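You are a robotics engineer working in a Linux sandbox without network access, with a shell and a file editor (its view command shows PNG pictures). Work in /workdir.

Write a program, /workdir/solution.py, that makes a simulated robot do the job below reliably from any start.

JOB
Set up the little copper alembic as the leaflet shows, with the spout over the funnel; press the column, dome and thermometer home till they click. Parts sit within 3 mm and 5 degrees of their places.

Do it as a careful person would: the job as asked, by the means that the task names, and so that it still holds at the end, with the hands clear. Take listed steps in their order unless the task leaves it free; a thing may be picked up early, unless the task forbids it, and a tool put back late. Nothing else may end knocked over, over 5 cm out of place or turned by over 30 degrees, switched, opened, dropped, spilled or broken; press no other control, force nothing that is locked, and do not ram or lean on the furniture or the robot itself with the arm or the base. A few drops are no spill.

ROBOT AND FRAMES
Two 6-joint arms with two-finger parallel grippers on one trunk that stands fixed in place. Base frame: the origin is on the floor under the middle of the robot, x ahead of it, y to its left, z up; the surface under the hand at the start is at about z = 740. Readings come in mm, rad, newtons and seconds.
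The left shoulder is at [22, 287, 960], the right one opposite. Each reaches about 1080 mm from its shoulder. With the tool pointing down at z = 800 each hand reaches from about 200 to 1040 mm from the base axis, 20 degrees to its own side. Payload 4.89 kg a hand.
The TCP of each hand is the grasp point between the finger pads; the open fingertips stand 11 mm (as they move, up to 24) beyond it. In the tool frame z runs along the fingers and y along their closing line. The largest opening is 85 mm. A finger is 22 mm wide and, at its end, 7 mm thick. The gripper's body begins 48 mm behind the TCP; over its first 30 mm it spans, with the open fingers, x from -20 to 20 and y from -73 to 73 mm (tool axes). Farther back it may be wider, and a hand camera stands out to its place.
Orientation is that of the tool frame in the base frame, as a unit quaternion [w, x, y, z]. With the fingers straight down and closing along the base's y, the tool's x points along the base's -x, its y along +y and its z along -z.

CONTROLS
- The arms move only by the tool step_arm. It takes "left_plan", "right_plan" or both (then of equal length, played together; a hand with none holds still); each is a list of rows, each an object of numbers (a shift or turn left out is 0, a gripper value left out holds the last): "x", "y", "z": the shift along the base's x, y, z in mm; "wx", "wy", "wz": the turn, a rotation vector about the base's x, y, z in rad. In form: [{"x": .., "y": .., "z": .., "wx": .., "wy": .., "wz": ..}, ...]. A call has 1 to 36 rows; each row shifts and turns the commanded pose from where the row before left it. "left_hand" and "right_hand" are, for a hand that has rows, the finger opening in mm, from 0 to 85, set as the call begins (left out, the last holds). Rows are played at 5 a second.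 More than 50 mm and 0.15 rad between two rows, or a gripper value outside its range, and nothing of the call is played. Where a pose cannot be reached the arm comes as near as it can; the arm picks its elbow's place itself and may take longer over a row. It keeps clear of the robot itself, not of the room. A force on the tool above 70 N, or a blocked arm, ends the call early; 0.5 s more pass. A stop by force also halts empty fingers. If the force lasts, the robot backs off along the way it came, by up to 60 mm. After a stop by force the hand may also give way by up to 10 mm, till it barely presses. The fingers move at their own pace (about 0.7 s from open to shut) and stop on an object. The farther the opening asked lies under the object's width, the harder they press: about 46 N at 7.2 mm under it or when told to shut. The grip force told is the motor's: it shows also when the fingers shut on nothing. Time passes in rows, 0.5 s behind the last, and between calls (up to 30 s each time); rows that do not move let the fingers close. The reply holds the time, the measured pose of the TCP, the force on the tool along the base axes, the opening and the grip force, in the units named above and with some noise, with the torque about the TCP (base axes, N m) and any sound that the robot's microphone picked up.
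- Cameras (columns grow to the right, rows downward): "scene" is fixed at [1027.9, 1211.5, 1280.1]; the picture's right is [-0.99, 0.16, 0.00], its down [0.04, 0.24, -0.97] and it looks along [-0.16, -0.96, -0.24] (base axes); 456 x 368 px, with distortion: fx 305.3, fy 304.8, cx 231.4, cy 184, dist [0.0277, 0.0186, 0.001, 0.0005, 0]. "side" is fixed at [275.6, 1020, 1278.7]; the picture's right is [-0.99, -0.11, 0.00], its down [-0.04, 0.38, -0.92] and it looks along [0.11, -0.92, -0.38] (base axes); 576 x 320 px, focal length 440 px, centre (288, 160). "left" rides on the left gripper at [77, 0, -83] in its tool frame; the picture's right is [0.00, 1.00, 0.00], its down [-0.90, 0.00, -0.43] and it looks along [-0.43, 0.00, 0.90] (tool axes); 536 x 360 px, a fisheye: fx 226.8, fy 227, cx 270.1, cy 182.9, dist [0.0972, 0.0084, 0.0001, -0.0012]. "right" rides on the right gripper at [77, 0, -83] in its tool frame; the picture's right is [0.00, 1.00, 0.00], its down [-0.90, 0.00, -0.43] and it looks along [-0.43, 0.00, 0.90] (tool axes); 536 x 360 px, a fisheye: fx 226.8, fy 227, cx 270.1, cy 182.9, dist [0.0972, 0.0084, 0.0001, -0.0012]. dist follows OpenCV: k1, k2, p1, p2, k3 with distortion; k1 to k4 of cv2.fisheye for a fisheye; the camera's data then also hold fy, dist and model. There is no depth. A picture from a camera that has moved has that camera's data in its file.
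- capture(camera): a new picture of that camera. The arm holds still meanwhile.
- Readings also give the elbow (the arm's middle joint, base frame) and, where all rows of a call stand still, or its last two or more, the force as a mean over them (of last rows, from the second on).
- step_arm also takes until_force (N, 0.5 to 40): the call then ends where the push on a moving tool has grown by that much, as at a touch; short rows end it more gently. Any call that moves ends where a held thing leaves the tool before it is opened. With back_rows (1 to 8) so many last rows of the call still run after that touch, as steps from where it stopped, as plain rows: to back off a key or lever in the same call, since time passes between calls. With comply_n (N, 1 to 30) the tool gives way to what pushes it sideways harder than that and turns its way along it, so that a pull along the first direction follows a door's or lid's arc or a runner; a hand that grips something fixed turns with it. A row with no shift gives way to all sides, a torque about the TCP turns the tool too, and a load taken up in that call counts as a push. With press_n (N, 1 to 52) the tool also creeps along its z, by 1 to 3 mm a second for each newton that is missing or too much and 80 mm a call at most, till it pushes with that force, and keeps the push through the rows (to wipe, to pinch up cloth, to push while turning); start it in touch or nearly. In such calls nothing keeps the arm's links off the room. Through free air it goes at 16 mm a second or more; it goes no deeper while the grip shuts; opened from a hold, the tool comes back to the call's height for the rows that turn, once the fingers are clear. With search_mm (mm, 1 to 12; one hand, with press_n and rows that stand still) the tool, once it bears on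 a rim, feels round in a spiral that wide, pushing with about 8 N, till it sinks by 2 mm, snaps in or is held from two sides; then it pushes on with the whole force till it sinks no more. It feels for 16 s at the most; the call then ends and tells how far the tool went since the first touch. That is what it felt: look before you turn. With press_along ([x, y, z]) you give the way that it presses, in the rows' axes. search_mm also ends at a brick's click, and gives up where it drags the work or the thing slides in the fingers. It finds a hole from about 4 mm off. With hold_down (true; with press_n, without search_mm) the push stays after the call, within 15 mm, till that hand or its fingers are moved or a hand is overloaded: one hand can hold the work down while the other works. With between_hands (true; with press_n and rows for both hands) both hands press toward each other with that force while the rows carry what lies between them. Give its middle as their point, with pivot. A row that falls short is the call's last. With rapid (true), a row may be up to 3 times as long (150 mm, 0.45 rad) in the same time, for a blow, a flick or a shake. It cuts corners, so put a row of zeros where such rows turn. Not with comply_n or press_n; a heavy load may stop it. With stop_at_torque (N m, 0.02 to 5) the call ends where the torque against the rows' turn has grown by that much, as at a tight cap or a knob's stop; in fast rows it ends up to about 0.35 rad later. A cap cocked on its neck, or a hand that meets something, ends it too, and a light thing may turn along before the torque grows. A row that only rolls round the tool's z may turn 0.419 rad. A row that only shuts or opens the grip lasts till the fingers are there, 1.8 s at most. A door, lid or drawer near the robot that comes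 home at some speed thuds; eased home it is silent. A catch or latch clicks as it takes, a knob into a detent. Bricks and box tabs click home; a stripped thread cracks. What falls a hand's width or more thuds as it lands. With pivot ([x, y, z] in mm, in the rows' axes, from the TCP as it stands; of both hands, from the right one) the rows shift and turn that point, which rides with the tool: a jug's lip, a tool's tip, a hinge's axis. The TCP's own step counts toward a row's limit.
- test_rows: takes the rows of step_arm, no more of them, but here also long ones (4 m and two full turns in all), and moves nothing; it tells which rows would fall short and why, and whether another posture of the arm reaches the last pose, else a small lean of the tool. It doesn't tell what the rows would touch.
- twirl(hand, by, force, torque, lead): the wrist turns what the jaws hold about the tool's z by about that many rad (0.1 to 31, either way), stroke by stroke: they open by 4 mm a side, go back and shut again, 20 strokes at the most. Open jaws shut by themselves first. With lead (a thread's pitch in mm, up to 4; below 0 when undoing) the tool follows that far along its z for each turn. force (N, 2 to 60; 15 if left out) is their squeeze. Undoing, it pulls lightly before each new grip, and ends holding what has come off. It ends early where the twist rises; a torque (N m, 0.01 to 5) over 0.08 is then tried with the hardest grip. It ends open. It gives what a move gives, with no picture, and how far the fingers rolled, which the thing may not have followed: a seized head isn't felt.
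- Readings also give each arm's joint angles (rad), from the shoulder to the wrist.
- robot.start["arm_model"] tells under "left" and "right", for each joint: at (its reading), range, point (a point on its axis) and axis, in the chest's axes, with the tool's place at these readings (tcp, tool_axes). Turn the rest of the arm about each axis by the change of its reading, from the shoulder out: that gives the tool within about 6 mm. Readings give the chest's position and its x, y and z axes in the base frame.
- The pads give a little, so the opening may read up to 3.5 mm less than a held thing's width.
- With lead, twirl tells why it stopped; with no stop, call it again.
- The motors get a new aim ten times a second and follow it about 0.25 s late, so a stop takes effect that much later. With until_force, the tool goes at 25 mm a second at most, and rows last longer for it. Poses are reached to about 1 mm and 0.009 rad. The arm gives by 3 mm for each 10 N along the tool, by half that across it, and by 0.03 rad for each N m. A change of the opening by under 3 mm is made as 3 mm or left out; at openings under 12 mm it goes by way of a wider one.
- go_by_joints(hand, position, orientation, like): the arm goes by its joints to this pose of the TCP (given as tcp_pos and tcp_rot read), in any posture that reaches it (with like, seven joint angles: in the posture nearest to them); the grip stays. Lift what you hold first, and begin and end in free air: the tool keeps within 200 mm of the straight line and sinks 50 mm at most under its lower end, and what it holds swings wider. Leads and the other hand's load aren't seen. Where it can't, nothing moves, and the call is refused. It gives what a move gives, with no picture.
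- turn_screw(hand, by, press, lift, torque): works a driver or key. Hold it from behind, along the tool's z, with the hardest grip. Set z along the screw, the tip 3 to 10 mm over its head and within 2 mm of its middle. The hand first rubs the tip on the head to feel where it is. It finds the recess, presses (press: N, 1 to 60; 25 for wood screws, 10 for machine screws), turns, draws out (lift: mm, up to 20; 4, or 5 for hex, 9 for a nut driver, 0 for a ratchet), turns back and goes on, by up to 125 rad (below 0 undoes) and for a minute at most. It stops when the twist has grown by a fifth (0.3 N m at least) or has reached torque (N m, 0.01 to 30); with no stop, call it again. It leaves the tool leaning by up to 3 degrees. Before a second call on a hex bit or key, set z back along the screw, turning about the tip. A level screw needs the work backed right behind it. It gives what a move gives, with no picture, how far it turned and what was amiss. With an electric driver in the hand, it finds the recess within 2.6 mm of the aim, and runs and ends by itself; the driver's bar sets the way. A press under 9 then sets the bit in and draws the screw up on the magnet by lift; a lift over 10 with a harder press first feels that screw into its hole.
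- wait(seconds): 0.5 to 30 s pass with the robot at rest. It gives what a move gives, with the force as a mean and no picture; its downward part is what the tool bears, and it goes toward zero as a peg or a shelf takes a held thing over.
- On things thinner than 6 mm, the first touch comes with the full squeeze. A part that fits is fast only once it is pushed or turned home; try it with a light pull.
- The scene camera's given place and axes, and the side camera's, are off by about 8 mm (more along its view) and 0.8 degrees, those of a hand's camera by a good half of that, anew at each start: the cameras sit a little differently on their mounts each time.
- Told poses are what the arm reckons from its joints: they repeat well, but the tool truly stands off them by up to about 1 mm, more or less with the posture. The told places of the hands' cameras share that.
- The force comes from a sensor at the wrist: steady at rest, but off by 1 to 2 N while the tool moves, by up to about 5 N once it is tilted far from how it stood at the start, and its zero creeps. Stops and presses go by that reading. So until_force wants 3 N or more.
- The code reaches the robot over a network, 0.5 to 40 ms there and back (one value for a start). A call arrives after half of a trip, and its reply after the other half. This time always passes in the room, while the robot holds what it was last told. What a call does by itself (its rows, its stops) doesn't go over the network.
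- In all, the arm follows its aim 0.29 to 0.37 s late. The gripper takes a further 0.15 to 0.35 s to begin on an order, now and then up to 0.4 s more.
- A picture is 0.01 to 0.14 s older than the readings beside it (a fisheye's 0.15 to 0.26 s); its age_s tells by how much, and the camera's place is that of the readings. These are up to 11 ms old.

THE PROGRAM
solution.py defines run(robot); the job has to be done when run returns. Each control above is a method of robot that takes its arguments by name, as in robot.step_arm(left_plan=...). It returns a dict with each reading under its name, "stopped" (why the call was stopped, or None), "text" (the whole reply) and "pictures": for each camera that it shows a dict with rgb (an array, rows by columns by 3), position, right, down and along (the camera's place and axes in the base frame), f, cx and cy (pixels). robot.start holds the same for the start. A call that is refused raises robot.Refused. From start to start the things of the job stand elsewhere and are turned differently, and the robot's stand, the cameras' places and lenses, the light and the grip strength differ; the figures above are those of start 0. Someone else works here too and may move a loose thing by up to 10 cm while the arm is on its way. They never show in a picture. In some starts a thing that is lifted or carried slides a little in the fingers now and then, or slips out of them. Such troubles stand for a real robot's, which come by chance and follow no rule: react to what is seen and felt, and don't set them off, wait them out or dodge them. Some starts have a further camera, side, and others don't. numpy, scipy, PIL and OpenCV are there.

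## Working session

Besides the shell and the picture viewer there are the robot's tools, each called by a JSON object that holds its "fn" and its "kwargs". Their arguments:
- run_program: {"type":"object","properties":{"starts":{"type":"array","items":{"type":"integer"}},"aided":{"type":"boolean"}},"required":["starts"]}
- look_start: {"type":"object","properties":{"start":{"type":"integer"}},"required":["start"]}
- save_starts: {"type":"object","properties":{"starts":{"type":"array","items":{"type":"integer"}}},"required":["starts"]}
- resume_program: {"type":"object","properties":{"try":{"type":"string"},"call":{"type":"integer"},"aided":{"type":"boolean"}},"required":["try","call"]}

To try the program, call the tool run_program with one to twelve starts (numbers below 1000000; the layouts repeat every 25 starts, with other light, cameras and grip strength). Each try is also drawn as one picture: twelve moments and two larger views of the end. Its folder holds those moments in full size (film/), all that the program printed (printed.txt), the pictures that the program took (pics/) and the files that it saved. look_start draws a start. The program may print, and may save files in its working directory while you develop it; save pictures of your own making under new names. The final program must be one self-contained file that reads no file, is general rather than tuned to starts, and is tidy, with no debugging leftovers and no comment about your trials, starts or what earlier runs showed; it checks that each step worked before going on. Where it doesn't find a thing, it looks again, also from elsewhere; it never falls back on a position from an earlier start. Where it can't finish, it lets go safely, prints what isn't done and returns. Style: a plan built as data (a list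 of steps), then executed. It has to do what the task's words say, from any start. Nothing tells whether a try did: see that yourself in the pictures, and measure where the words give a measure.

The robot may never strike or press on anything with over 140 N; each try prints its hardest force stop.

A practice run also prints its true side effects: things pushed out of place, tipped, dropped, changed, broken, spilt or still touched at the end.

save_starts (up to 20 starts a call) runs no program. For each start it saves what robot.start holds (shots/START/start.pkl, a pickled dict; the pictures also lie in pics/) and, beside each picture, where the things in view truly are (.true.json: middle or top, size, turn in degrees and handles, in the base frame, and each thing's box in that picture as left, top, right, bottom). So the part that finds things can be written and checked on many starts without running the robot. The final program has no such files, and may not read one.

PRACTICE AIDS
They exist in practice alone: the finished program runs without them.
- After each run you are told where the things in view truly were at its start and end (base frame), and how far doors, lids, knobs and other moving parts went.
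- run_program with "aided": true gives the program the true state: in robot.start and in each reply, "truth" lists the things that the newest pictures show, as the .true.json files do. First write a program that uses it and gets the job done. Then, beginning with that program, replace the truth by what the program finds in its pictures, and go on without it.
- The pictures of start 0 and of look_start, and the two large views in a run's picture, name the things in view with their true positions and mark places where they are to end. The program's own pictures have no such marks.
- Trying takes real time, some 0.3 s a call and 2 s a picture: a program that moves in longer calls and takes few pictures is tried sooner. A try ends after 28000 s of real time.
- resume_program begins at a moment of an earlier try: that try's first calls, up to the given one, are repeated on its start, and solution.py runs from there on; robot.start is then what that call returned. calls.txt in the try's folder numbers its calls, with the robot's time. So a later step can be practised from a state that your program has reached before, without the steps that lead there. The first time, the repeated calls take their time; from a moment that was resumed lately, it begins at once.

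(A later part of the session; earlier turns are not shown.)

{"fn": "run_program", "kwargs": {"starts": [26,27,28,30,32,34,35,37,38,44,48,49], "aided": true}}

```text
start 26: the program ran to its end; ended at 147 s after 41 calls; force stops 0; side effects: none; picture: runs/010_start26/film.png
truly, at the start (base frame, mm): spirit burner middle [675.0, 282.0, 771.0], turned 113.0 degrees; iron trivet middle [447.0, 428.0, 781.0], turned 163.0 degrees; still pot middle [622.0, 404.0, 795.0], turned -178.0 degrees; herb sieve middle [418.0, 148.0, 769.0], turned 22.0 degrees; cooler stand middle [655.0, -219.0, 803.0], turned -176.0 degrees; coil cooler middle [647.0, -369.0, 786.0], turned -141.0 degrees; little flask middle [539.0, -327.0, 781.0], turned -79.0 degrees; little funnel middle [467.0, -154.0, 768.0], turned -93.0 degrees; swan neck middle [455.0, -28.0, 819.0], turned -90.0 degrees; still column middle [585.0, 265.0, 776.0], turned -90.0 degrees; onion dome middle [472.0, 307.0, 793.0], turned -93.0 degrees; still thermometer middle [405.0, -227.0, 764.0], turned -153.0 degrees; stone slab middle [625.0, 50.0, 764.0], turned -90.0 degrees; alembic work board middle [570.0, 50.0, 790.0], turned -90.0 degrees; alembic leaflet middle [931.0, -188.0, 873.0], turned -86.0 degrees
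truly, at the end (base frame, mm): spirit burner middle [675.0, 282.0, 771.0], turned 113.0 degrees; iron trivet middle [447.0, 428.0, 781.0], turned 163.0 degrees; still pot middle [622.0, 404.0, 795.0], turned -178.0 degrees; herb sieve middle [418.0, 148.0, 769.0], turned 22.0 degrees; cooler stand middle [655.0, -219.0, 803.0], turned -176.0 degrees; coil cooler middle [647.0, -369.0, 786.0], turned -141.0 degrees; little flask middle [539.0, -327.0, 781.0], turned -79.0 degrees; little funnel middle [467.0, -154.0, 768.0], turned -93.0 degrees; swan neck middle [455.0, -28.0, 819.0], turned -90.0 degrees; still column middle [585.0, 265.0, 776.0], turned -90.0 degrees; onion dome middle [472.0, 307.0, 793.0], turned -93.0 degrees; still thermometer middle [405.0, -227.0, 764.0], turned -153.0 degrees; alembic work board middle [570.0, 50.0, 790.0], turned -90.0 degrees
ows /survey
[7 31s cpu2]    robot: ['head pan, tilt: [0.056, 0.93]'] at [626.2, 48.2, 937.6] gap 85.3 of 28 rows /survey
[9 36s cpu2]    robot: ['head pan, tilt: [0.056, 0.93]'] at [606.7, 54.4, 933.4] gap 85.3 of 19 rows /survey
[10 40s cpu2]    robot: ['head pan, tilt: [0.056, 0.93]'] at [582.1, 63.0, 931.8] gap 85.3 of 19 rows /survey
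[12 46s cpu3]    robot: ['head pan, tilt: [0.056, 0.93]'] at [540.6, 212.5, 951.0] gap 85.3 of 26 rows /survey
[14 51s cpu3]    robot: ['head pan, tilt: [0.056, 0.93]'] at [557.4, 257.5, 968.9] gap 85.3 of 20 rows /survey
[15 56s cpu3]    robot: ['head pan, tilt: [0.056, 0.93]'] at [571.2, 301.7, 991.8] gap 85.3 of 20 rows /survey
[17 62s cpu3]    robot: ['head pan, tilt: [0.056, 0.93]'] at [641.5, 298.6, 978.4] gap 85.3 of 28 rows /survey
[18 68s cpu3]    robot: ['head pan, tilt: [0.056, 0.93]'] at [691.3, 300.7, 951.0] gap 85.3 of 28 rows /survey
[20 76s cpu3]    robot: ['head pan, tilt: [0.056, 0.93]'] at [664.0, 390.5, 948.0] gap 85.3 of 33 rows /survey
[21 83s cpu3]    robot: ['head pan, tilt: [0.056, 0.93]'] at [630.4, 464.0, 950.6] gap 85.3 of 33 rows /survey
[23 90s cpu3]    robot: ['head pan, tilt: [0.056, 0.93]'] at [270.0, 320.6, 1059.9] gap 85.3 of 30 rows /survey
[24 96s cpu3]    robot: ['head pan, tilt: [0.056, 0.93]'] at [602.0, 9.8, 930.8] gap 85.3 of 26 rows /survey
[26 103s cpu3]    robot: ['head pan, tilt: [0.056, 0.93]'] at [625.0, 48.2, 936.8] gap 85.3 of 33 rows /survey
[28 109s cpu3]    robot: ['head pan, tilt: [0.056, 0.93]'] at [608.0, 61.8, 931.6] gap 85.3 of 28 rows /survey
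[29 116s cpu3]    robot: ['head pan, tilt: [0.056, 0.93]'] at [590.5, 75.3, 930.7] gap 85.3 of 28 rows /survey
[31 120s cpu3]    robot: ['head pan, tilt: [0.056, 0.93]'] at [617.0, 41.5, 922.9] gap 85.3 of 20 rows /survey
[32 125s cpu3]    robot: ['head pan, tilt: [0.056, 0.93]'] at [645.7, 9.8, 931.3] gap 85.3 of 20 rows /survey
[34 130s cpu3]    robot: ['head pan, tilt: [0.056, 0.93]'] at [620.0, -224.1, 989.9] gap 85.3 of 22 rows /survey
[36 138s cpu3]    robot: ['head pan, tilt: [0.056, 0.93]'] at [608.4, -121.8, 950.3] gap 85.3 of 34 rows /survey
[38 143s cpu3]    robot: ['head pan, tilt: [0.056, 0.93]'] at [458.7, -207.5, 950.1] gap 85.3 of 21 rows /survey
[40 147s cpu4]    robot: ['head pan, tilt: [0.056, 0.93]'] at [482.6, -339.7, 950.2] gap 85.3 of 18 rows /survey
[41 147s cpu5] slab [624.9  49.4 772.2] [array([  1.7,   2.3, -10.1,   0. ,   0.1,  -0.1]), array([ 1.3,  2.1, -5.8, -0.4,  0.4, -0.1])]
[41 147s cpu5] end

start 27: the program ran to its end; ended at 133 s after 40 calls; force stops 0; side effects: none; picture: runs/010_start27/film.png
truly, at the start (base frame, mm): spirit burner middle [577.0, 202.0, 771.0], turned -11.0 degrees; iron trivet middle [331.0, 429.0, 777.0], turned 126.0 degrees; still pot middle [515.0, 388.0, 795.0], turned -60.0 degrees; herb sieve middle [312.0, 85.0, 769.0], turned -124.0 degrees; cooler stand middle [526.0, -271.0, 803.0], turned -123.0 degrees; coil cooler middle [556.0, -380.0, 792.0], turned 88.0 degrees; little flask middle [412.0, -255.0, 781.0], turned -105.0 degrees; little funnel middle [388.0, -380.0, 768.0], turned -138.0 degrees; swan neck middle [305.0, -78.0, 819.0], turned -90.0 degrees; still column middle [444.0, 244.0, 776.0], turned -103.0 degrees; onion dome middle [315.0, 207.0, 793.0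], turned -90.0 degrees; still thermometer middle [284.0, -362.0, 764.0], turned 26.0 degrees; little blue t-shirt middle [736.0, 383.0, 775.0], its own corners (two of the hem, then the upper outer ends) [[661.0, 385.0, 742.0], [727.0, 390.0, 741.0], [789.0, 292.0, 741.0], [678.0, 465.0, 741.0]], the middle of its top edge [825.0, 360.0, 742.0], 21% lying open; alembic leaflet middle [767.0, -191.0, 873.0], turned -77.0 degrees; stone slab middle [475.0, 0.0, 764.0], turned -90.0 degrees; alembic work board middle [420.0, 0.0, 790.0], turned -90.0 degrees
truly, at the end (base frame, mm): spirit burner middle [577.0, 202.0, 771.0], turned -11.0 degrees; iron trivet middle [331.0, 429.0, 777.0], turned 126.0 degrees; still pot middle [515.0, 388.0, 795.0], turned -60.0 degrees; herb sieve middle [312.0, 85.0, 769.0], turned -124.0 degrees; cooler stand middle [526.0, -271.0, 803.0], turned -123.0 degrees; coil cooler middle [556.0, -380.0, 792.0], turned 88.0 degrees; little flask middle [412.0, -255.0, 781.0], turned -105.0 degrees; little funnel middle [388.0, -380.0, 768.0], turned -138.0 degrees; swan neck middle [305.0, -78.0, 819.0], turned -90.0 degrees; still column middle [444.0, 244.0, 776.0], turned -103.0 degrees; onion dome middle [315.0, 207.0, 793.0], turned -90.0 degrees; still thermometer middle [284.0, -362.0, 764.0], turned 26.0 degrees; alembic work board middle [420.0, 0.0, 790.0], turned -90.0 degrees; stone slab middle [475.0, 0.0, 764.0], turned -90.0 degrees
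 19s cpu2]    robot: ['head pan, tilt: [0.115, 1.037]'] at [494.7, 39.1, 931.7] gap 85.2 of 33 rows /survey
[7 26s cpu2]    robot: ['head pan, tilt: [0.115, 1.037]'] at [498.3, 2.0, 928.5] gap 85.2 of 28 rows /survey
[8 32s cpu2]    robot: ['head pan, tilt: [0.115, 1.037]'] at [494.6, -39.0, 931.5] gap 85.2 of 28 rows /survey
[10 36s cpu2]    robot: ['head pan, tilt: [0.115, 1.037]'] at [449.4, -39.2, 931.1] gap 85.2 of 16 rows /survey
[12 39s cpu3]    robot: ['head pan, tilt: [0.115, 1.037]'] at [444.6, 166.8, 949.9] gap 85.2 of 13 rows /survey
[14 47s cpu3]    robot: ['head pan, tilt: [0.115, 1.037]'] at [457.1, 271.0, 991.3] gap 85.2 of 34 rows /survey
[16 54s cpu3]    robot: ['head pan, tilt: [0.115, 1.037]'] at [549.7, 345.8, 950.5] gap 85.2 of 30 rows /survey
[18 59s cpu3]    robot: ['head pan, tilt: [0.115, 1.037]'] at [399.1, 433.6, 950.4] gap 85.2 of 21 rows /survey
[20 64s cpu3]    robot: ['head pan, tilt: [0.115, 1.037]'] at [270.6, 320.0, 1059.9] gap 85.2 of 22 rows /survey
[21 69s cpu3]    robot: ['head pan, tilt: [0.115, 1.037]'] at [464.4, -43.1, 931.2] gap 85.2 of 21 rows /survey
[23 76s cpu3]    robot: ['head pan, tilt: [0.115, 1.037]'] at [471.3, 1.1, 936.3] gap 85.2 of 33 rows /survey
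[25 82s cpu3]    robot: ['head pan, tilt: [0.115, 1.037]'] at [471.2, 1.3, 936.6] gap 85.2 of 28 rows /survey
[26 89s cpu3]    robot: ['head pan, tilt: [0.115, 1.037]'] at [471.1, 1.2, 936.7] gap 85.2 of 28 rows /survey
[28 93s cpu3]    robot: ['head pan, tilt: [0.115, 1.037]'] at [452.7, -5.7, 932.1] gap 85.2 of 19 rows /survey
[29 98s cpu3]    robot: ['head pan, tilt: [0.115, 1.037]'] at [431.1, -16.0, 930.5] gap 85.2 of 19 rows /survey
[31 103s cpu3]    robot: ['head pan, tilt: [0.115, 1.037]'] at [354.6, -184.5, 949.9] gap 85.2 of 22 rows /survey
[33 108s cpu3]    robot: ['head pan, tilt: [0.115, 1.037]'] at [386.3, -217.3, 967.5] gap 85.2 of 20 rows /survey
[34 112s cpu3]    robot: ['head pan, tilt: [0.115, 1.037]'] at [414.0, -253.6, 989.7] gap 85.2 of 20 rows /survey
[36 119s cpu3]    robot: ['head pan, tilt: [0.115, 1.037]'] at [446.9, -251.0, 986.5] gap 85.2 of 28 rows /survey
[37 125s cpu3]    robot: ['head pan, tilt: [0.115, 1.037]'] at [480.0, -251.4, 981.2] gap 85.2 of 28 rows /survey
[39 133s cpu4]    robot: ['head pan, tilt: [0.115, 1.037]'] at [346.4, -300.2, 981.0] gap 85.2 of 34 rows /survey
[40 133s cpu5] slab [475.   -0.1 770.9] [array([ 2.5, -3.5,  4.8, -0.4, -0.2,  0.1]), array([ 1.6,  2.6,  2.6,  0. , -0.3,  0.5])]
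[40 133s cpu5] end

start 28: the program ran to its end; ended at 151 s after 45 calls; force stops 0; side effects: none; picture: runs/010_start28/film.png
truly, at the start (base frame, mm): spirit burner middle [676.0, 235.0, 761.0], turned -16.0 degrees; iron trivet middle [413.0, 385.0, 781.0], turned -18.0 degrees; still pot middle [552.0, 402.0, 795.0], turned 14.0 degrees; herb sieve middle [355.0, 160.0, 769.0], turned -90.0 degrees; cooler stand middle [538.0, -206.0, 803.0], turned -173.0 degrees; coil cooler middle [588.0, -325.0, 792.0], turned -161.0 degrees; little flask middle [466.0, -337.0, 781.0], turned 132.0 degrees; little funnel middle [304.0, -143.0, 768.0], turned -177.0 degrees; swan neck middle [355.0, -28.0, 819.0], turned -90.0 degrees; still column middle [485.0, 265.0, 776.0], turned -90.0 degrees; onion dome middle [365.0, 257.0, 793.0], turned -90.0 degrees; still thermometer middle [353.0, -312.0, 764.0], turned 122.0 degrees; alembic leaflet middle [788.0, -199.0, 873.0], turned -84.0 degrees; little blue t-shirt middle [786.0, 433.0, 775.0], its own corners (two of the hem, then the upper outer ends) [[711.0, 434.0, 742.0], [777.0, 440.0, 741.0], [839.0, 341.0, 741.0], [728.0, 515.0, 741.0]], the middle of its top edge [876.0, 410.0, 742.0], 21% lying open; stone slab middle [525.0, 50.0, 764.0], turned -90.0 degrees; alembic work board middle [470.0, 50.0, 790.0], turned -90.0 degrees
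truly, at the end (base frame, mm): spirit burner middle [676.0, 235.0, 761.0], turned -16.0 degrees; iron trivet middle [413.0, 385.0, 781.0], turned -18.0 degrees; still pot middle [552.0, 402.0, 795.0], turned 14.0 degrees; herb sieve middle [355.0, 160.0, 769.0], turned -90.0 degrees; cooler stand middle [538.0, -206.0, 803.0], turned -173.0 degrees; coil cooler middle [588.0, -325.0, 792.0], turned -161.0 degrees; little flask middle [466.0, -337.0, 781.0], turned 132.0 degrees; little funnel middle [304.0, -143.0, 768.0], turned -177.0 degrees; swan neck middle [355.0, -28.0, 819.0], turned -90.0 degrees; still column middle [485.0, 265.0, 776.0], turned -90.0 degrees; onion dome middle [365.0, 257.0, 793.0], turned -90.0 degrees; still thermometer middle [353.0, -312.0, 764.0], turned 122.0 degrees; alembic work board middle [470.0, 50.0, 790.0], turned -90.0 degrees; stone slab middle [525.0, 50.0, 764.0], turned -90.0 degrees
   robot: ['head pan, tilt: [0.061, 0.983]'] at [542.4, 17.0, 931.4] gap 85.2 of 20 rows /survey
[14 43s cpu3]    robot: ['head pan, tilt: [0.061, 0.983]'] at [537.6, 239.0, 951.2] gap 85.2 of 12 rows /survey
[16 51s cpu3]    robot: ['head pan, tilt: [0.061, 0.983]'] at [512.9, 340.5, 991.3] gap 85.2 of 34 rows /survey
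[18 57s cpu3]    robot: ['head pan, tilt: [0.061, 0.983]'] at [573.9, 443.0, 950.5] gap 85.2 of 30 rows /survey
[20 62s cpu4]    robot: ['head pan, tilt: [0.061, 0.983]'] at [402.0, 473.0, 950.5] gap 85.2 of 21 rows /survey
[22 67s cpu4]    robot: ['head pan, tilt: [0.061, 0.983]'] at [270.2, 319.8, 1060.1] gap 85.2 of 19 rows /survey
[23 73s cpu7]    robot: ['head pan, tilt: [0.061, 0.983]'] at [325.1, -179.5, 1030.4] gap 85.2 of 9 rows /survey
[24 78s cpu7]    robot: ['head pan, tilt: [0.061, 0.983]'] at [426.4, -66.9, 1076.3] gap 85.2 of 20 rows /survey
[25 82s cpu7]    robot: ['head pan, tilt: [0.061, 0.983]'] at [511.6, 58.4, 1081.9] gap 85.2 of 20 rows /survey
[26 87s cpu7]    robot: ['head pan, tilt: [0.061, 0.983]'] at [512.9, 13.5, 930.2] gap 85.2 of 20 rows /survey
[28 94s cpu7]    robot: ['head pan, tilt: [0.061, 0.983]'] at [519.2, 56.1, 935.9] gap 85.2 of 33 rows /survey
[30 101s cpu7]    robot: ['head pan, tilt: [0.061, 0.983]'] at [519.1, 56.2, 935.7] gap 85.2 of 28 rows /survey
[31 107s cpu7]    robot: ['head pan, tilt: [0.061, 0.983]'] at [519.5, 56.5, 935.5] gap 85.2 of 28 rows /survey
[33 112s cpu7]    robot: ['head pan, tilt: [0.061, 0.983]'] at [501.7, 50.9, 932.1] gap 85.2 of 19 rows /survey
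[34 116s cpu7]    robot: ['head pan, tilt: [0.061, 0.983]'] at [479.6, 41.4, 931.2] gap 85.2 of 19 rows /survey
[36 121s cpu7]    robot: ['head pan, tilt: [0.061, 0.983]'] at [402.8, -128.6, 951.0] gap 85.2 of 22 rows /survey
[38 129s cpu8]    robot: ['head pan, tilt: [0.061, 0.983]'] at [478.9, -197.8, 989.7] gap 85.2 of 34 rows /survey
[40 135s cpu8]    robot: ['head pan, tilt: [0.061, 0.983]'] at [502.9, -195.8, 986.0] gap 85.2 of 25 rows /survey
[41 140s cpu8]    robot: ['head pan, tilt: [0.061, 0.983]'] at [526.9, -196.1, 981.4] gap 85.2 of 25 rows /survey
[43 144s cpu8]    robot: ['head pan, tilt: [0.061, 0.983]'] at [323.8, -207.0, 952.4] gap 85.2 of 11 rows /survey
[44 151s cpu8]    robot: ['head pan, tilt: [0.061, 0.983]'] at [336.7, -244.6, 950.1] gap 85.2 of 32 rows /survey
[45 151s cpu9] slab [525.   50.5 772. ] [array([-1.4,  2.2, -0.5, -0.9, -0.8,  0.2]), array([ 1.4,  1.8,  4.6, -0.2, -0.4,  0. ])]
[45 151s cpu9] end

start 30: the program ran to its end; ended at 126 s after 39 calls; force stops 0; side effects: none; picture: runs/010_start30/film.png
truly, at the start (base frame, mm): spirit burner middle [531.0, 235.0, 771.0], turned -100.0 degrees; iron trivet middle [274.0, 392.0, 779.0], turned -109.0 degrees; still pot middle [498.0, 428.0, 791.0], turned -179.0 degrees; herb sieve middle [296.0, 73.0, 769.0], turned -120.0 degrees; cooler stand middle [642.0, 42.0, 793.0], turned -137.0 degrees; coil cooler middle [541.0, -328.0, 792.0], turned -63.0 degrees; little flask middle [317.0, -231.0, 781.0], turned -18.0 degrees; little funnel middle [371.0, -416.0, 753.0], turned -16.0 degrees; swan neck middle [305.0, -78.0, 819.0], turned -90.0 degrees; still column middle [435.0, 215.0, 776.0], turned -90.0 degrees; onion dome middle [315.0, 207.0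, 793.0], turned -90.0 degrees; still thermometer middle [242.0, -323.0, 754.0], turned -81.0 degrees; little blue t-shirt middle [736.0, 383.0, 775.0], its own corners (two of the hem, then the upper outer ends) [[661.0, 384.0, 742.0], [727.0, 390.0, 741.0], [789.0, 291.0, 741.0], [678.0, 465.0, 741.0]], the middle of its top edge [826.0, 360.0, 742.0], 21% lying open; stone slab middle [475.0, 0.0, 764.0], turned -90.0 degrees; alembic leaflet middle [731.0, -242.0, 873.0], turned -92.0 degrees; alembic work board middle [420.0, 0.0, 790.0], turned -90.0 degrees
truly, at the end (base frame, mm): spirit burner middle [531.0, 235.0, 771.0], turned -100.0 degrees; iron trivet middle [274.0, 392.0, 779.0], turned -109.0 degrees; still pot middle [498.0, 428.0, 791.0], turned -179.0 degrees; herb sieve middle [296.0, 73.0, 769.0], turned -120.0 degrees; cooler stand middle [642.0, 42.0, 793.0], turned -137.0 degrees; coil cooler middle [541.0, -328.0, 792.0], turned -63.0 degrees; little flask middle [317.0, -231.0, 781.0], turned -18.0 degrees; little funnel middle [371.0, -416.0, 753.0], turned -16.0 degrees; swan neck middle [305.0, -78.0, 819.0], turned -90.0 degrees; still column middle [435.0, 215.0, 776.0], turned -90.0 degrees; onion dome middle [315.0, 207.0, 793.0], turned -90.0 degrees; still thermometer middle [242.0, -323.0, 754.0], turned -81.0 degrees; alembic work board middle [420.0, 0.0, 790.0], turned -90.0 degrees; stone slab middle [475.0, 0.0, 764.0], turned -90.0 degrees
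11, 1.0]'] at [497.0, 41.0, 931.1] gap 85.1 of 17 rows /survey
[4 16s cpu3]    robot: ['head pan, tilt: [0.11, 1.0]'] at [494.9, 39.8, 931.5] gap 85.1 of 21 rows /survey
[5 21s cpu3]    robot: ['head pan, tilt: [0.11, 1.0]'] at [493.6, 38.5, 931.7] gap 85.1 of 21 rows /survey
[7 26s cpu3]    robot: ['head pan, tilt: [0.11, 1.0]'] at [438.0, 27.7, 931.4] gap 85.1 of 21 rows /survey
[9 30s cpu3]    robot: ['head pan, tilt: [0.11, 1.0]'] at [430.8, -16.0, 931.9] gap 85.1 of 16 rows /survey
[11 34s cpu3]    robot: ['head pan, tilt: [0.11, 1.0]'] at [410.4, 169.2, 951.0] gap 85.1 of 17 rows /survey
[13 42s cpu3]    robot: ['head pan, tilt: [0.11, 1.0]'] at [455.3, 260.5, 990.5] gap 85.1 of 34 rows /survey
[15 48s cpu3]    robot: ['head pan, tilt: [0.11, 1.0]'] at [559.1, 348.2, 951.4] gap 85.1 of 27 rows /survey
[17 53s cpu3]    robot: ['head pan, tilt: [0.11, 1.0]'] at [407.9, 433.9, 951.1] gap 85.1 of 21 rows /survey
[19 58s cpu3]    robot: ['head pan, tilt: [0.11, 1.0]'] at [270.1, 320.1, 1060.1] gap 85.1 of 22 rows /survey
[20 63s cpu3]    robot: ['head pan, tilt: [0.11, 1.0]'] at [464.1, -42.7, 931.3] gap 85.1 of 21 rows /survey
[22 70s cpu3]    robot: ['head pan, tilt: [0.11, 1.0]'] at [471.3, 1.4, 936.7] gap 85.1 of 33 rows /survey
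[24 77s cpu3]    robot: ['head pan, tilt: [0.11, 1.0]'] at [471.8, 1.7, 936.9] gap 85.1 of 28 rows /survey
[25 83s cpu3]    robot: ['head pan, tilt: [0.11, 1.0]'] at [471.7, 1.7, 936.8] gap 85.1 of 28 rows /survey
[27 88s cpu3]    robot: ['head pan, tilt: [0.11, 1.0]'] at [453.5, -4.7, 932.5] gap 85.1 of 19 rows /survey
[28 92s cpu3]    robot: ['head pan, tilt: [0.11, 1.0]'] at [430.9, -15.3, 930.7] gap 85.1 of 19 rows /survey
[30 98s cpu4]    robot: ['head pan, tilt: [0.11, 1.0]'] at [388.3, -165.7, 950.4] gap 85.1 of 26 rows /survey
[32 106s cpu4]    robot: ['head pan, tilt: [0.11, 1.0]'] at [434.6, -256.9, 989.4] gap 85.1 of 34 rows /survey
[34 112s cpu4]    robot: ['head pan, tilt: [0.11, 1.0]'] at [457.9, -263.7, 985.5] gap 85.1 of 25 rows /survey
[35 117s cpu4]    robot: ['head pan, tilt: [0.11, 1.0]'] at [482.7, -272.8, 981.5] gap 85.1 of 25 rows /survey
[37 122s cpu4]    robot: ['head pan, tilt: [0.11, 1.0]'] at [383.2, -244.0, 973.2] gap 85.1 of 18 rows /survey
[38 126s cpu4]    robot: ['head pan, tilt: [0.11, 1.0]'] at [285.6, -251.4, 949.5] gap 85.1 of 18 rows /survey
[39 126s cpu5] slab [474.8   0.5 772.3] [array([ 2.5, -3.6, -4.1, -0.2, -0.1, -0.1]), array([-1.2, -1.1, -5. , -0.6,  0.3,  0. ])]
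[39 126s cpu5] end

start 32: the program ran to its end; ended at 142 s after 43 calls; force stops 0; side effects: none; picture: runs/010_start32/film.png
truly, at the start (base frame, mm): spirit burner middle [622.0, 228.0, 761.0], turned -88.0 degrees; iron trivet middle [282.0, 441.0, 780.0], turned -37.0 degrees; still pot middle [488.0, 479.0, 791.0], turned 47.0 degrees; herb sieve middle [305.0, 160.0, 769.0], turned -90.0 degrees; cooler stand middle [643.0, 71.0, 793.0], turned -87.0 degrees; coil cooler middle [543.0, -368.0, 789.0], turned 79.0 degrees; little flask middle [253.0, -137.0, 781.0], turned 81.0 degrees; little funnel middle [314.0, -309.0, 768.0], turned -117.0 degrees; swan neck middle [305.0, -28.0, 819.0], turned -90.0 degrees; still column middle [529.0, 336.0, 776.0], turned 1.0 degrees; onion dome middle [286.0, 264.0, 793.0], turned -90.0 degrees; still thermometer middle [335.0, -167.0, 764.0], turned 108.0 degrees; stone slab middle [475.0, 50.0, 764.0], turned -90.0 degrees; little blue t-shirt middle [736.0, 433.0, 775.0], its own corners (two of the hem, then the upper outer ends) [[661.0, 434.0, 742.0], [727.0, 440.0, 741.0], [789.0, 341.0, 741.0], [678.0, 515.0, 741.0]], the middle of its top edge [826.0, 410.0, 742.0], 21% lying open; alembic leaflet middle [771.0, -223.0, 873.0], turned -96.0 degrees; alembic work board middle [420.0, 50.0, 790.0], turned -90.0 degrees
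truly, at the end (base frame, mm): spirit burner middle [622.0, 228.0, 761.0], turned -88.0 degrees; iron trivet middle [282.0, 441.0, 780.0], turned -37.0 degrees; still pot middle [488.0, 479.0, 791.0], turned 47.0 degrees; herb sieve middle [305.0, 160.0, 769.0], turned -90.0 degrees; cooler stand middle [643.0, 71.0, 793.0], turned -87.0 degrees; coil cooler middle [543.0, -368.0, 789.0], turned 79.0 degrees; little flask middle [253.0, -137.0, 781.0], turned 81.0 degrees; little funnel middle [314.0, -309.0, 768.0], turned -117.0 degrees; swan neck middle [305.0, -28.0, 819.0], turned -90.0 degrees; still column middle [529.0, 336.0, 776.0], turned 1.0 degrees; onion dome middle [286.0, 264.0, 793.0], turned -90.0 degrees; still thermometer middle [335.0, -167.0, 764.0], turned 108.0 degrees; alembic work board middle [420.0, 50.0, 790.0], turned -90.0 degrees; stone slab middle [475.0, 50.0, 764.0], turned -90.0 degrees; alembic leaflet middle [771.0, -223.0, 873.0], turned -96.0 degrees
s cpu3]    robot: ['head pan, tilt: [0.119, 0.899]'] at [438.5, 76.7, 931.8] gap 85.1 of 21 rows /survey
[11 33s cpu3]    robot: ['head pan, tilt: [0.119, 0.899]'] at [430.9, 33.1, 931.9] gap 85.1 of 16 rows /survey
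[13 37s cpu3]    robot: ['head pan, tilt: [0.119, 0.899]'] at [398.5, 215.6, 951.5] gap 85.1 of 17 rows /survey
[15 44s cpu3]    robot: ['head pan, tilt: [0.119, 0.899]'] at [445.2, 306.6, 991.2] gap 85.1 of 34 rows /survey
[17 50s cpu3]    robot: ['head pan, tilt: [0.119, 0.899]'] at [499.1, 303.0, 977.9] gap 85.1 of 25 rows /survey
[18 56s cpu3]    robot: ['head pan, tilt: [0.119, 0.899]'] at [548.8, 302.1, 951.4] gap 85.1 of 25 rows /survey
[20 63s cpu3]    robot: ['head pan, tilt: [0.119, 0.899]'] at [521.2, 393.1, 949.8] gap 85.1 of 33 rows /survey
[21 70s cpu3]    robot: ['head pan, tilt: [0.119, 0.899]'] at [489.3, 464.3, 951.2] gap 85.1 of 33 rows /survey
[23 77s cpu3]    robot: ['head pan, tilt: [0.119, 0.899]'] at [269.7, 320.7, 1059.9] gap 85.1 of 30 rows /survey
[24 81s cpu4]    robot: ['head pan, tilt: [0.119, 0.899]'] at [415.5, -76.6, 963.3] gap 85.1 of 17 rows /survey
[25 84s cpu4]    robot: ['head pan, tilt: [0.119, 0.899]'] at [464.1, 4.5, 929.9] gap 85.1 of 8 rows /survey
[27 91s cpu4]    robot: ['head pan, tilt: [0.119, 0.899]'] at [471.2, 49.4, 935.9] gap 85.1 of 33 rows /survey
[29 97s cpu4]    robot: ['head pan, tilt: [0.119, 0.899]'] at [471.9, 48.9, 936.0] gap 85.1 of 28 rows /survey
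[30 104s cpu4]    robot: ['head pan, tilt: [0.119, 0.899]'] at [473.8, 48.0, 936.3] gap 85.1 of 28 rows /survey
[32 108s cpu4]    robot: ['head pan, tilt: [0.119, 0.899]'] at [453.8, 42.4, 931.3] gap 85.1 of 19 rows /survey
[33 112s cpu4]    robot: ['head pan, tilt: [0.119, 0.899]'] at [430.2, 33.4, 930.1] gap 85.1 of 19 rows /survey
[35 118s cpu4]    robot: ['head pan, tilt: [0.119, 0.899]'] at [355.5, -135.2, 949.3] gap 85.1 of 22 rows /survey
[37 125s cpu4]    robot: ['head pan, tilt: [0.119, 0.899]'] at [444.4, -211.8, 990.1] gap 85.1 of 31 rows /survey
[39 130s cpu4]    robot: ['head pan, tilt: [0.119, 0.899]'] at [462.5, -207.8, 985.1] gap 85.1 of 23 rows /survey
[40 135s cpu4]    robot: ['head pan, tilt: [0.119, 0.899]'] at [480.9, -203.5, 981.0] gap 85.1 of 23 rows /survey
[42 142s cpu4]    robot: ['head pan, tilt: [0.119, 0.899]'] at [346.3, -251.8, 981.4] gap 85.1 of 33 rows /survey
[43 142s cpu6] slab [475.3  49.9 771.2] [array([ 3.8,  3.6, 10.1, -0.3,  0.2, -0.2]), array([-0.9, -2.5, -4.6, -0.2,  0.6,  0.5])]
[43 142s cpu6] end

start 34: the program ran to its end; ended at 122 s after 38 calls; force stops 0; side effects: none; picture: runs/010_start34/film.png
truly, at the start (base frame, mm): spirit burner middle [868.0, 177.0, 761.0], turned 134.0 degrees; iron trivet middle [545.0, 436.0, 781.0], turned 104.0 degrees; still pot middle [750.0, 468.0, 792.0], turned 19.0 degrees; herb sieve middle [567.0, 145.0, 769.0], turned 88.0 degrees; cooler stand middle [785.0, -157.0, 803.0], turned 11.0 degrees; coil cooler middle [799.0, -390.0, 787.0], turned 23.0 degrees; little flask middle [523.0, -298.0, 781.0], turned 103.0 degrees; little funnel middle [636.0, -239.0, 768.0], turned 170.0 degrees; swan neck middle [555.0, -28.0, 819.0], turned -90.0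 degrees; still column middle [716.0, 323.0, 776.0], turned 93.0 degrees; onion dome middle [524.0, 268.0, 793.0], turned -164.0 degrees; still thermometer middle [517.0, -179.0, 764.0], turned 173.0 degrees; alembic work board middle [670.0, 50.0, 790.0], turned -90.0 degrees; stone slab middle [725.0, 50.0, 764.0], turned -90.0 degrees
truly, at the end (base frame, mm): spirit burner middle [868.0, 177.0, 761.0], turned 134.0 degrees; iron trivet middle [545.0, 436.0, 781.0], turned 104.0 degrees; still pot middle [750.0, 468.0, 792.0], turned 19.0 degrees; herb sieve middle [567.0, 145.0, 769.0], turned 88.0 degrees; cooler stand middle [785.0, -157.0, 803.0], turned 11.0 degrees; coil cooler middle [799.0, -390.0, 787.0], turned 23.0 degrees; little flask middle [523.0, -298.0, 781.0], turned 103.0 degrees; little funnel middle [636.0, -239.0, 768.0], turned 170.0 degrees; swan neck middle [555.0, -28.0, 819.0], turned -90.0 degrees; still column middle [716.0, 323.0, 776.0], turned 93.0 degrees; onion dome middle [524.0, 268.0, 793.0], turned -164.0 degrees; still thermometer middle [517.0, -179.0, 764.0], turned 173.0 degrees; alembic work board middle [670.0, 50.0, 790.0], turned -90.0 degrees
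rvey
[2 10s cpu2]    robot: ['head pan, tilt: [0.063, 0.824]'] at [697.3, 86.9, 931.6] gap 85.1 of 17 rows /survey
[4 18s cpu3]    robot: ['head pan, tilt: [0.063, 0.824]'] at [719.9, 46.2, 937.7] gap 85.1 of 33 rows /survey
[6 24s cpu3]    robot: ['head pan, tilt: [0.063, 0.824]'] at [720.4, 47.7, 938.2] gap 85.1 of 28 rows /survey
[7 30s cpu3]    robot: ['head pan, tilt: [0.063, 0.824]'] at [721.4, 49.5, 938.3] gap 85.1 of 28 rows /survey
[9 35s cpu3]    robot: ['head pan, tilt: [0.063, 0.824]'] at [701.7, 46.5, 933.5] gap 85.1 of 19 rows /survey
[10 39s cpu3]    robot: ['head pan, tilt: [0.063, 0.824]'] at [674.3, 47.2, 932.0] gap 85.1 of 19 rows /survey
[12 44s cpu3]    robot: ['head pan, tilt: [0.063, 0.824]'] at [646.8, 215.3, 950.3] gap 85.1 of 22 rows /survey
[14 49s cpu3]    robot: ['head pan, tilt: [0.063, 0.824]'] at [663.7, 259.1, 968.5] gap 85.1 of 20 rows /survey
[15 54s cpu3]    robot: ['head pan, tilt: [0.063, 0.824]'] at [677.1, 303.3, 990.9] gap 85.1 of 20 rows /survey
[17 59s cpu3]    robot: ['head pan, tilt: [0.063, 0.824]'] at [534.7, 348.1, 950.7] gap 85.1 of 24 rows /survey
[19 64s cpu3]    robot: ['head pan, tilt: [0.063, 0.824]'] at [645.8, 481.4, 950.5] gap 85.1 of 23 rows /survey
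[21 69s cpu3]    robot: ['head pan, tilt: [0.063, 0.824]'] at [269.2, 320.9, 1060.1] gap 85.1 of 22 rows /survey
[22 76s cpu3]    robot: ['head pan, tilt: [0.063, 0.824]'] at [686.5, 20.5, 930.9] gap 85.1 of 30 rows /survey
[24 84s cpu3]    robot: ['head pan, tilt: [0.063, 0.824]'] at [721.2, 47.9, 936.2] gap 85.1 of 33 rows /survey
[26 90s cpu3]    robot: ['head pan, tilt: [0.063, 0.824]'] at [709.4, 66.3, 931.6] gap 85.1 of 28 rows /survey
[27 96s cpu3]    robot: ['head pan, tilt: [0.063, 0.824]'] at [698.0, 85.5, 930.5] gap 85.1 of 28 rows /survey
[29 99s cpu3]    robot: ['head pan, tilt: [0.063, 0.824]'] at [755.3, 17.8, 929.7] gap 85.1 of 12 rows /survey
[31 105s cpu4]    robot: ['head pan, tilt: [0.063, 0.824]'] at [737.0, -136.2, 949.7] gap 85.1 of 24 rows /survey
[33 112s cpu4]    robot: ['head pan, tilt: [0.063, 0.824]'] at [713.8, -236.2, 990.4] gap 85.1 of 34 rows /survey
[35 117s cpu4]    robot: ['head pan, tilt: [0.063, 0.824]'] at [567.3, -166.6, 950.3] gap 85.1 of 21 rows /survey
[37 122s cpu4]    robot: ['head pan, tilt: [0.063, 0.824]'] at [568.1, -338.3, 949.4] gap 85.1 of 23 rows /survey
[38 122s cpu5] slab [724.9  49.9 771.4] [array([-3.1, -0.8,  6.6,  0. ,  0.4,  0.3]), array([-4.5,  2.8, -0.9, -0.2,  0.3,  0.2])]
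[38 122s cpu5] end

start 35: the program ran to its end; ended at 138 s after 42 calls; force stops 0; side effects: none; picture: runs/010_start35/film.png
truly, at the start (base frame, mm): spirit burner middle [613.0, 178.0, 766.0], turned -40.0 degrees; iron trivet middle [327.0, 384.0, 781.0], turned 141.0 degrees; still pot middle [532.0, 348.0, 795.0], turned -22.0 degrees; herb sieve middle [263.0, 61.0, 769.0], turned 176.0 degrees; cooler stand middle [551.0, -234.0, 803.0], turned -3.0 degrees; coil cooler middle [512.0, -417.0, 790.0], turned 138.0 degrees; little flask middle [325.0, -226.0, 781.0], turned 88.0 degrees; little funnel middle [323.0, -394.0, 768.0], turned 21.0 degrees; swan neck middle [305.0, -78.0, 819.0], turned -90.0 degrees; still column middle [435.0, 215.0, 776.0], turned -90.0 degrees; onion dome middle [315.0, 207.0, 793.0], turned -90.0 degrees; still thermometer middle [239.0, -268.0, 754.0], turned 180.0 degrees; little blue t-shirt middle [736.0, 383.0, 775.0], its own corners (two of the hem, then the upper outer ends) [[661.0, 384.0, 742.0], [727.0, 390.0, 741.0], [789.0, 291.0, 741.0], [678.0, 465.0, 741.0]], the middle of its top edge [826.0, 360.0, 742.0], 21% lying open; stone slab middle [475.0, 0.0, 764.0], turned -90.0 degrees; alembic leaflet middle [731.0, -246.0, 873.0], turned -83.0 degrees; alembic work board middle [420.0, 0.0, 790.0], turned -90.0 degrees
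truly, at the end (base frame, mm): spirit burner middle [613.0, 178.0, 766.0], turned -40.0 degrees; iron trivet middle [327.0, 384.0, 781.0], turned 141.0 degrees; still pot middle [532.0, 348.0, 795.0], turned -22.0 degrees; herb sieve middle [263.0, 61.0, 769.0], turned 176.0 degrees; cooler stand middle [551.0, -234.0, 803.0], turned -3.0 degrees; coil cooler middle [512.0, -417.0, 790.0], turned 138.0 degrees; little flask middle [325.0, -226.0, 781.0], turned 88.0 degrees; little funnel middle [323.0, -394.0, 768.0], turned 21.0 degrees; swan neck middle [305.0, -78.0, 819.0], turned -90.0 degrees; still column middle [435.0, 215.0, 776.0], turned -90.0 degrees; onion dome middle [315.0, 207.0, 793.0], turned -90.0 degrees; still thermometer middle [239.0, -268.0, 754.0], turned 180.0 degrees; alembic work board middle [420.0, 0.0, 790.0], turned -90.0 degrees; stone slab middle [475.0, 0.0, 764.0], turned -90.0 degrees; alembic leaflet middle [731.0, -246.0, 873.0], turned -83.0 degrees
s cpu3]    robot: ['head pan, tilt: [0.031, 1.035]'] at [437.7, 28.4, 931.0] gap 85.0 of 21 rows /survey
[10 31s cpu3]    robot: ['head pan, tilt: [0.031, 1.035]'] at [475.4, -8.0, 928.7] gap 85.0 of 20 rows /survey
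[11 36s cpu3]    robot: ['head pan, tilt: [0.031, 1.035]'] at [494.5, -37.3, 931.3] gap 85.0 of 20 rows /survey
[13 39s cpu3]    robot: ['head pan, tilt: [0.031, 1.035]'] at [490.0, 183.9, 951.4] gap 85.0 of 12 rows /survey
[15 44s cpu3]    robot: ['head pan, tilt: [0.031, 1.035]'] at [476.0, 229.9, 973.8] gap 85.0 of 20 rows /survey
[16 48s cpu3]    robot: ['head pan, tilt: [0.031, 1.035]'] at [456.9, 269.2, 990.6] gap 85.0 of 20 rows /survey
[18 55s cpu3]    robot: ['head pan, tilt: [0.031, 1.035]'] at [547.8, 345.9, 951.4] gap 85.0 of 30 rows /survey
[20 62s cpu3]    robot: ['head pan, tilt: [0.031, 1.035]'] at [438.7, 246.6, 943.5] gap 85.0 of 27 rows /survey
[21 68s cpu3]    robot: ['head pan, tilt: [0.031, 1.035]'] at [319.6, 213.1, 950.8] gap 85.0 of 27 rows /survey
[23 72s cpu3]    robot: ['head pan, tilt: [0.031, 1.035]'] at [270.5, 320.3, 1059.8] gap 85.0 of 16 rows /survey
[24 77s cpu3]    robot: ['head pan, tilt: [0.031, 1.035]'] at [463.5, -42.9, 930.9] gap 85.0 of 21 rows /survey
[26 84s cpu4]    robot: ['head pan, tilt: [0.031, 1.035]'] at [471.6, 1.2, 936.6] gap 85.0 of 33 rows /survey
[28 90s cpu4]    robot: ['head pan, tilt: [0.031, 1.035]'] at [471.8, 1.5, 936.6] gap 85.0 of 28 rows /survey
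[29 97s cpu4]    robot: ['head pan, tilt: [0.031, 1.035]'] at [471.9, 0.5, 936.6] gap 85.0 of 28 rows /survey
[31 101s cpu4]    robot: ['head pan, tilt: [0.031, 1.035]'] at [453.4, -5.3, 932.4] gap 85.0 of 19 rows /survey
[32 106s cpu4]    robot: ['head pan, tilt: [0.031, 1.035]'] at [430.9, -14.3, 930.6] gap 85.0 of 19 rows /survey
[34 111s cpu4]    robot: ['head pan, tilt: [0.031, 1.035]'] at [355.8, -183.9, 949.8] gap 85.0 of 22 rows /survey
[36 119s cpu4]    robot: ['head pan, tilt: [0.031, 1.035]'] at [429.1, -254.1, 989.5] gap 85.0 of 34 rows /survey
[38 124s cpu4]    robot: ['head pan, tilt: [0.031, 1.035]'] at [454.4, -252.3, 985.5] gap 85.0 of 25 rows /survey
[39 130s cpu4]    robot: ['head pan, tilt: [0.031, 1.035]'] at [480.9, -251.9, 981.6] gap 85.0 of 25 rows /survey
[41 138s cpu4]    robot: ['head pan, tilt: [0.031, 1.035]'] at [346.1, -298.7, 980.8] gap 85.0 of 34 rows /survey
[42 138s cpu5] slab [475.2   0.1 772.1] [array([ 1.9, -1.8, -4.7,  0.6, -0.3, -0.5]), array([ 0.6,  5.2, -9.2, -0.1,  0.2,  0.5])]
[42 138s cpu5] end

start 37: the program ran to its end; ended at 119 s after 38 calls; force stops 0; side effects: none; picture: runs/010_start37/film.png
truly, at the start (base frame, mm): spirit burner middle [759.0, 197.0, 761.0], turned 87.0 degrees; iron trivet middle [407.0, 108.0, 781.0], turned 95.0 degrees; still pot middle [456.0, 279.0, 791.0], turned -74.0 degrees; herb sieve middle [599.0, -90.0, 769.0], turned -61.0 degrees; cooler stand middle [1002.0, -159.0, 803.0], turned -27.0 degrees; coil cooler middle [1073.0, -303.0, 786.0], turned -84.0 degrees; little flask middle [829.0, -211.0, 781.0], turned -49.0 degrees; little funnel middle [893.0, -179.0, 768.0], turned 139.0 degrees; swan neck middle [695.0, -193.0, 819.0], turned -45.0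 degrees; still column middle [558.0, 151.0, 776.0], turned -153.0 degrees; onion dome middle [499.0, -2.0, 793.0], turned -1.0 degrees; still thermometer middle [1008.0, -372.0, 754.0], turned 77.0 degrees; little blue t-shirt middle [674.0, 438.0, 775.0], its own corners (two of the hem, then the upper outer ends) [[620.0, 386.0, 742.0], [663.0, 436.0, 741.0], [776.0, 411.0, 741.0], [575.0, 455.0, 741.0]], the middle of its top edge [753.0, 485.0, 742.0], 21% lying open; alembic work board middle [721.0, -57.0, 790.0], turned -45.0 degrees; stone slab middle [760.0, -18.0, 764.0], turned -45.0 degrees
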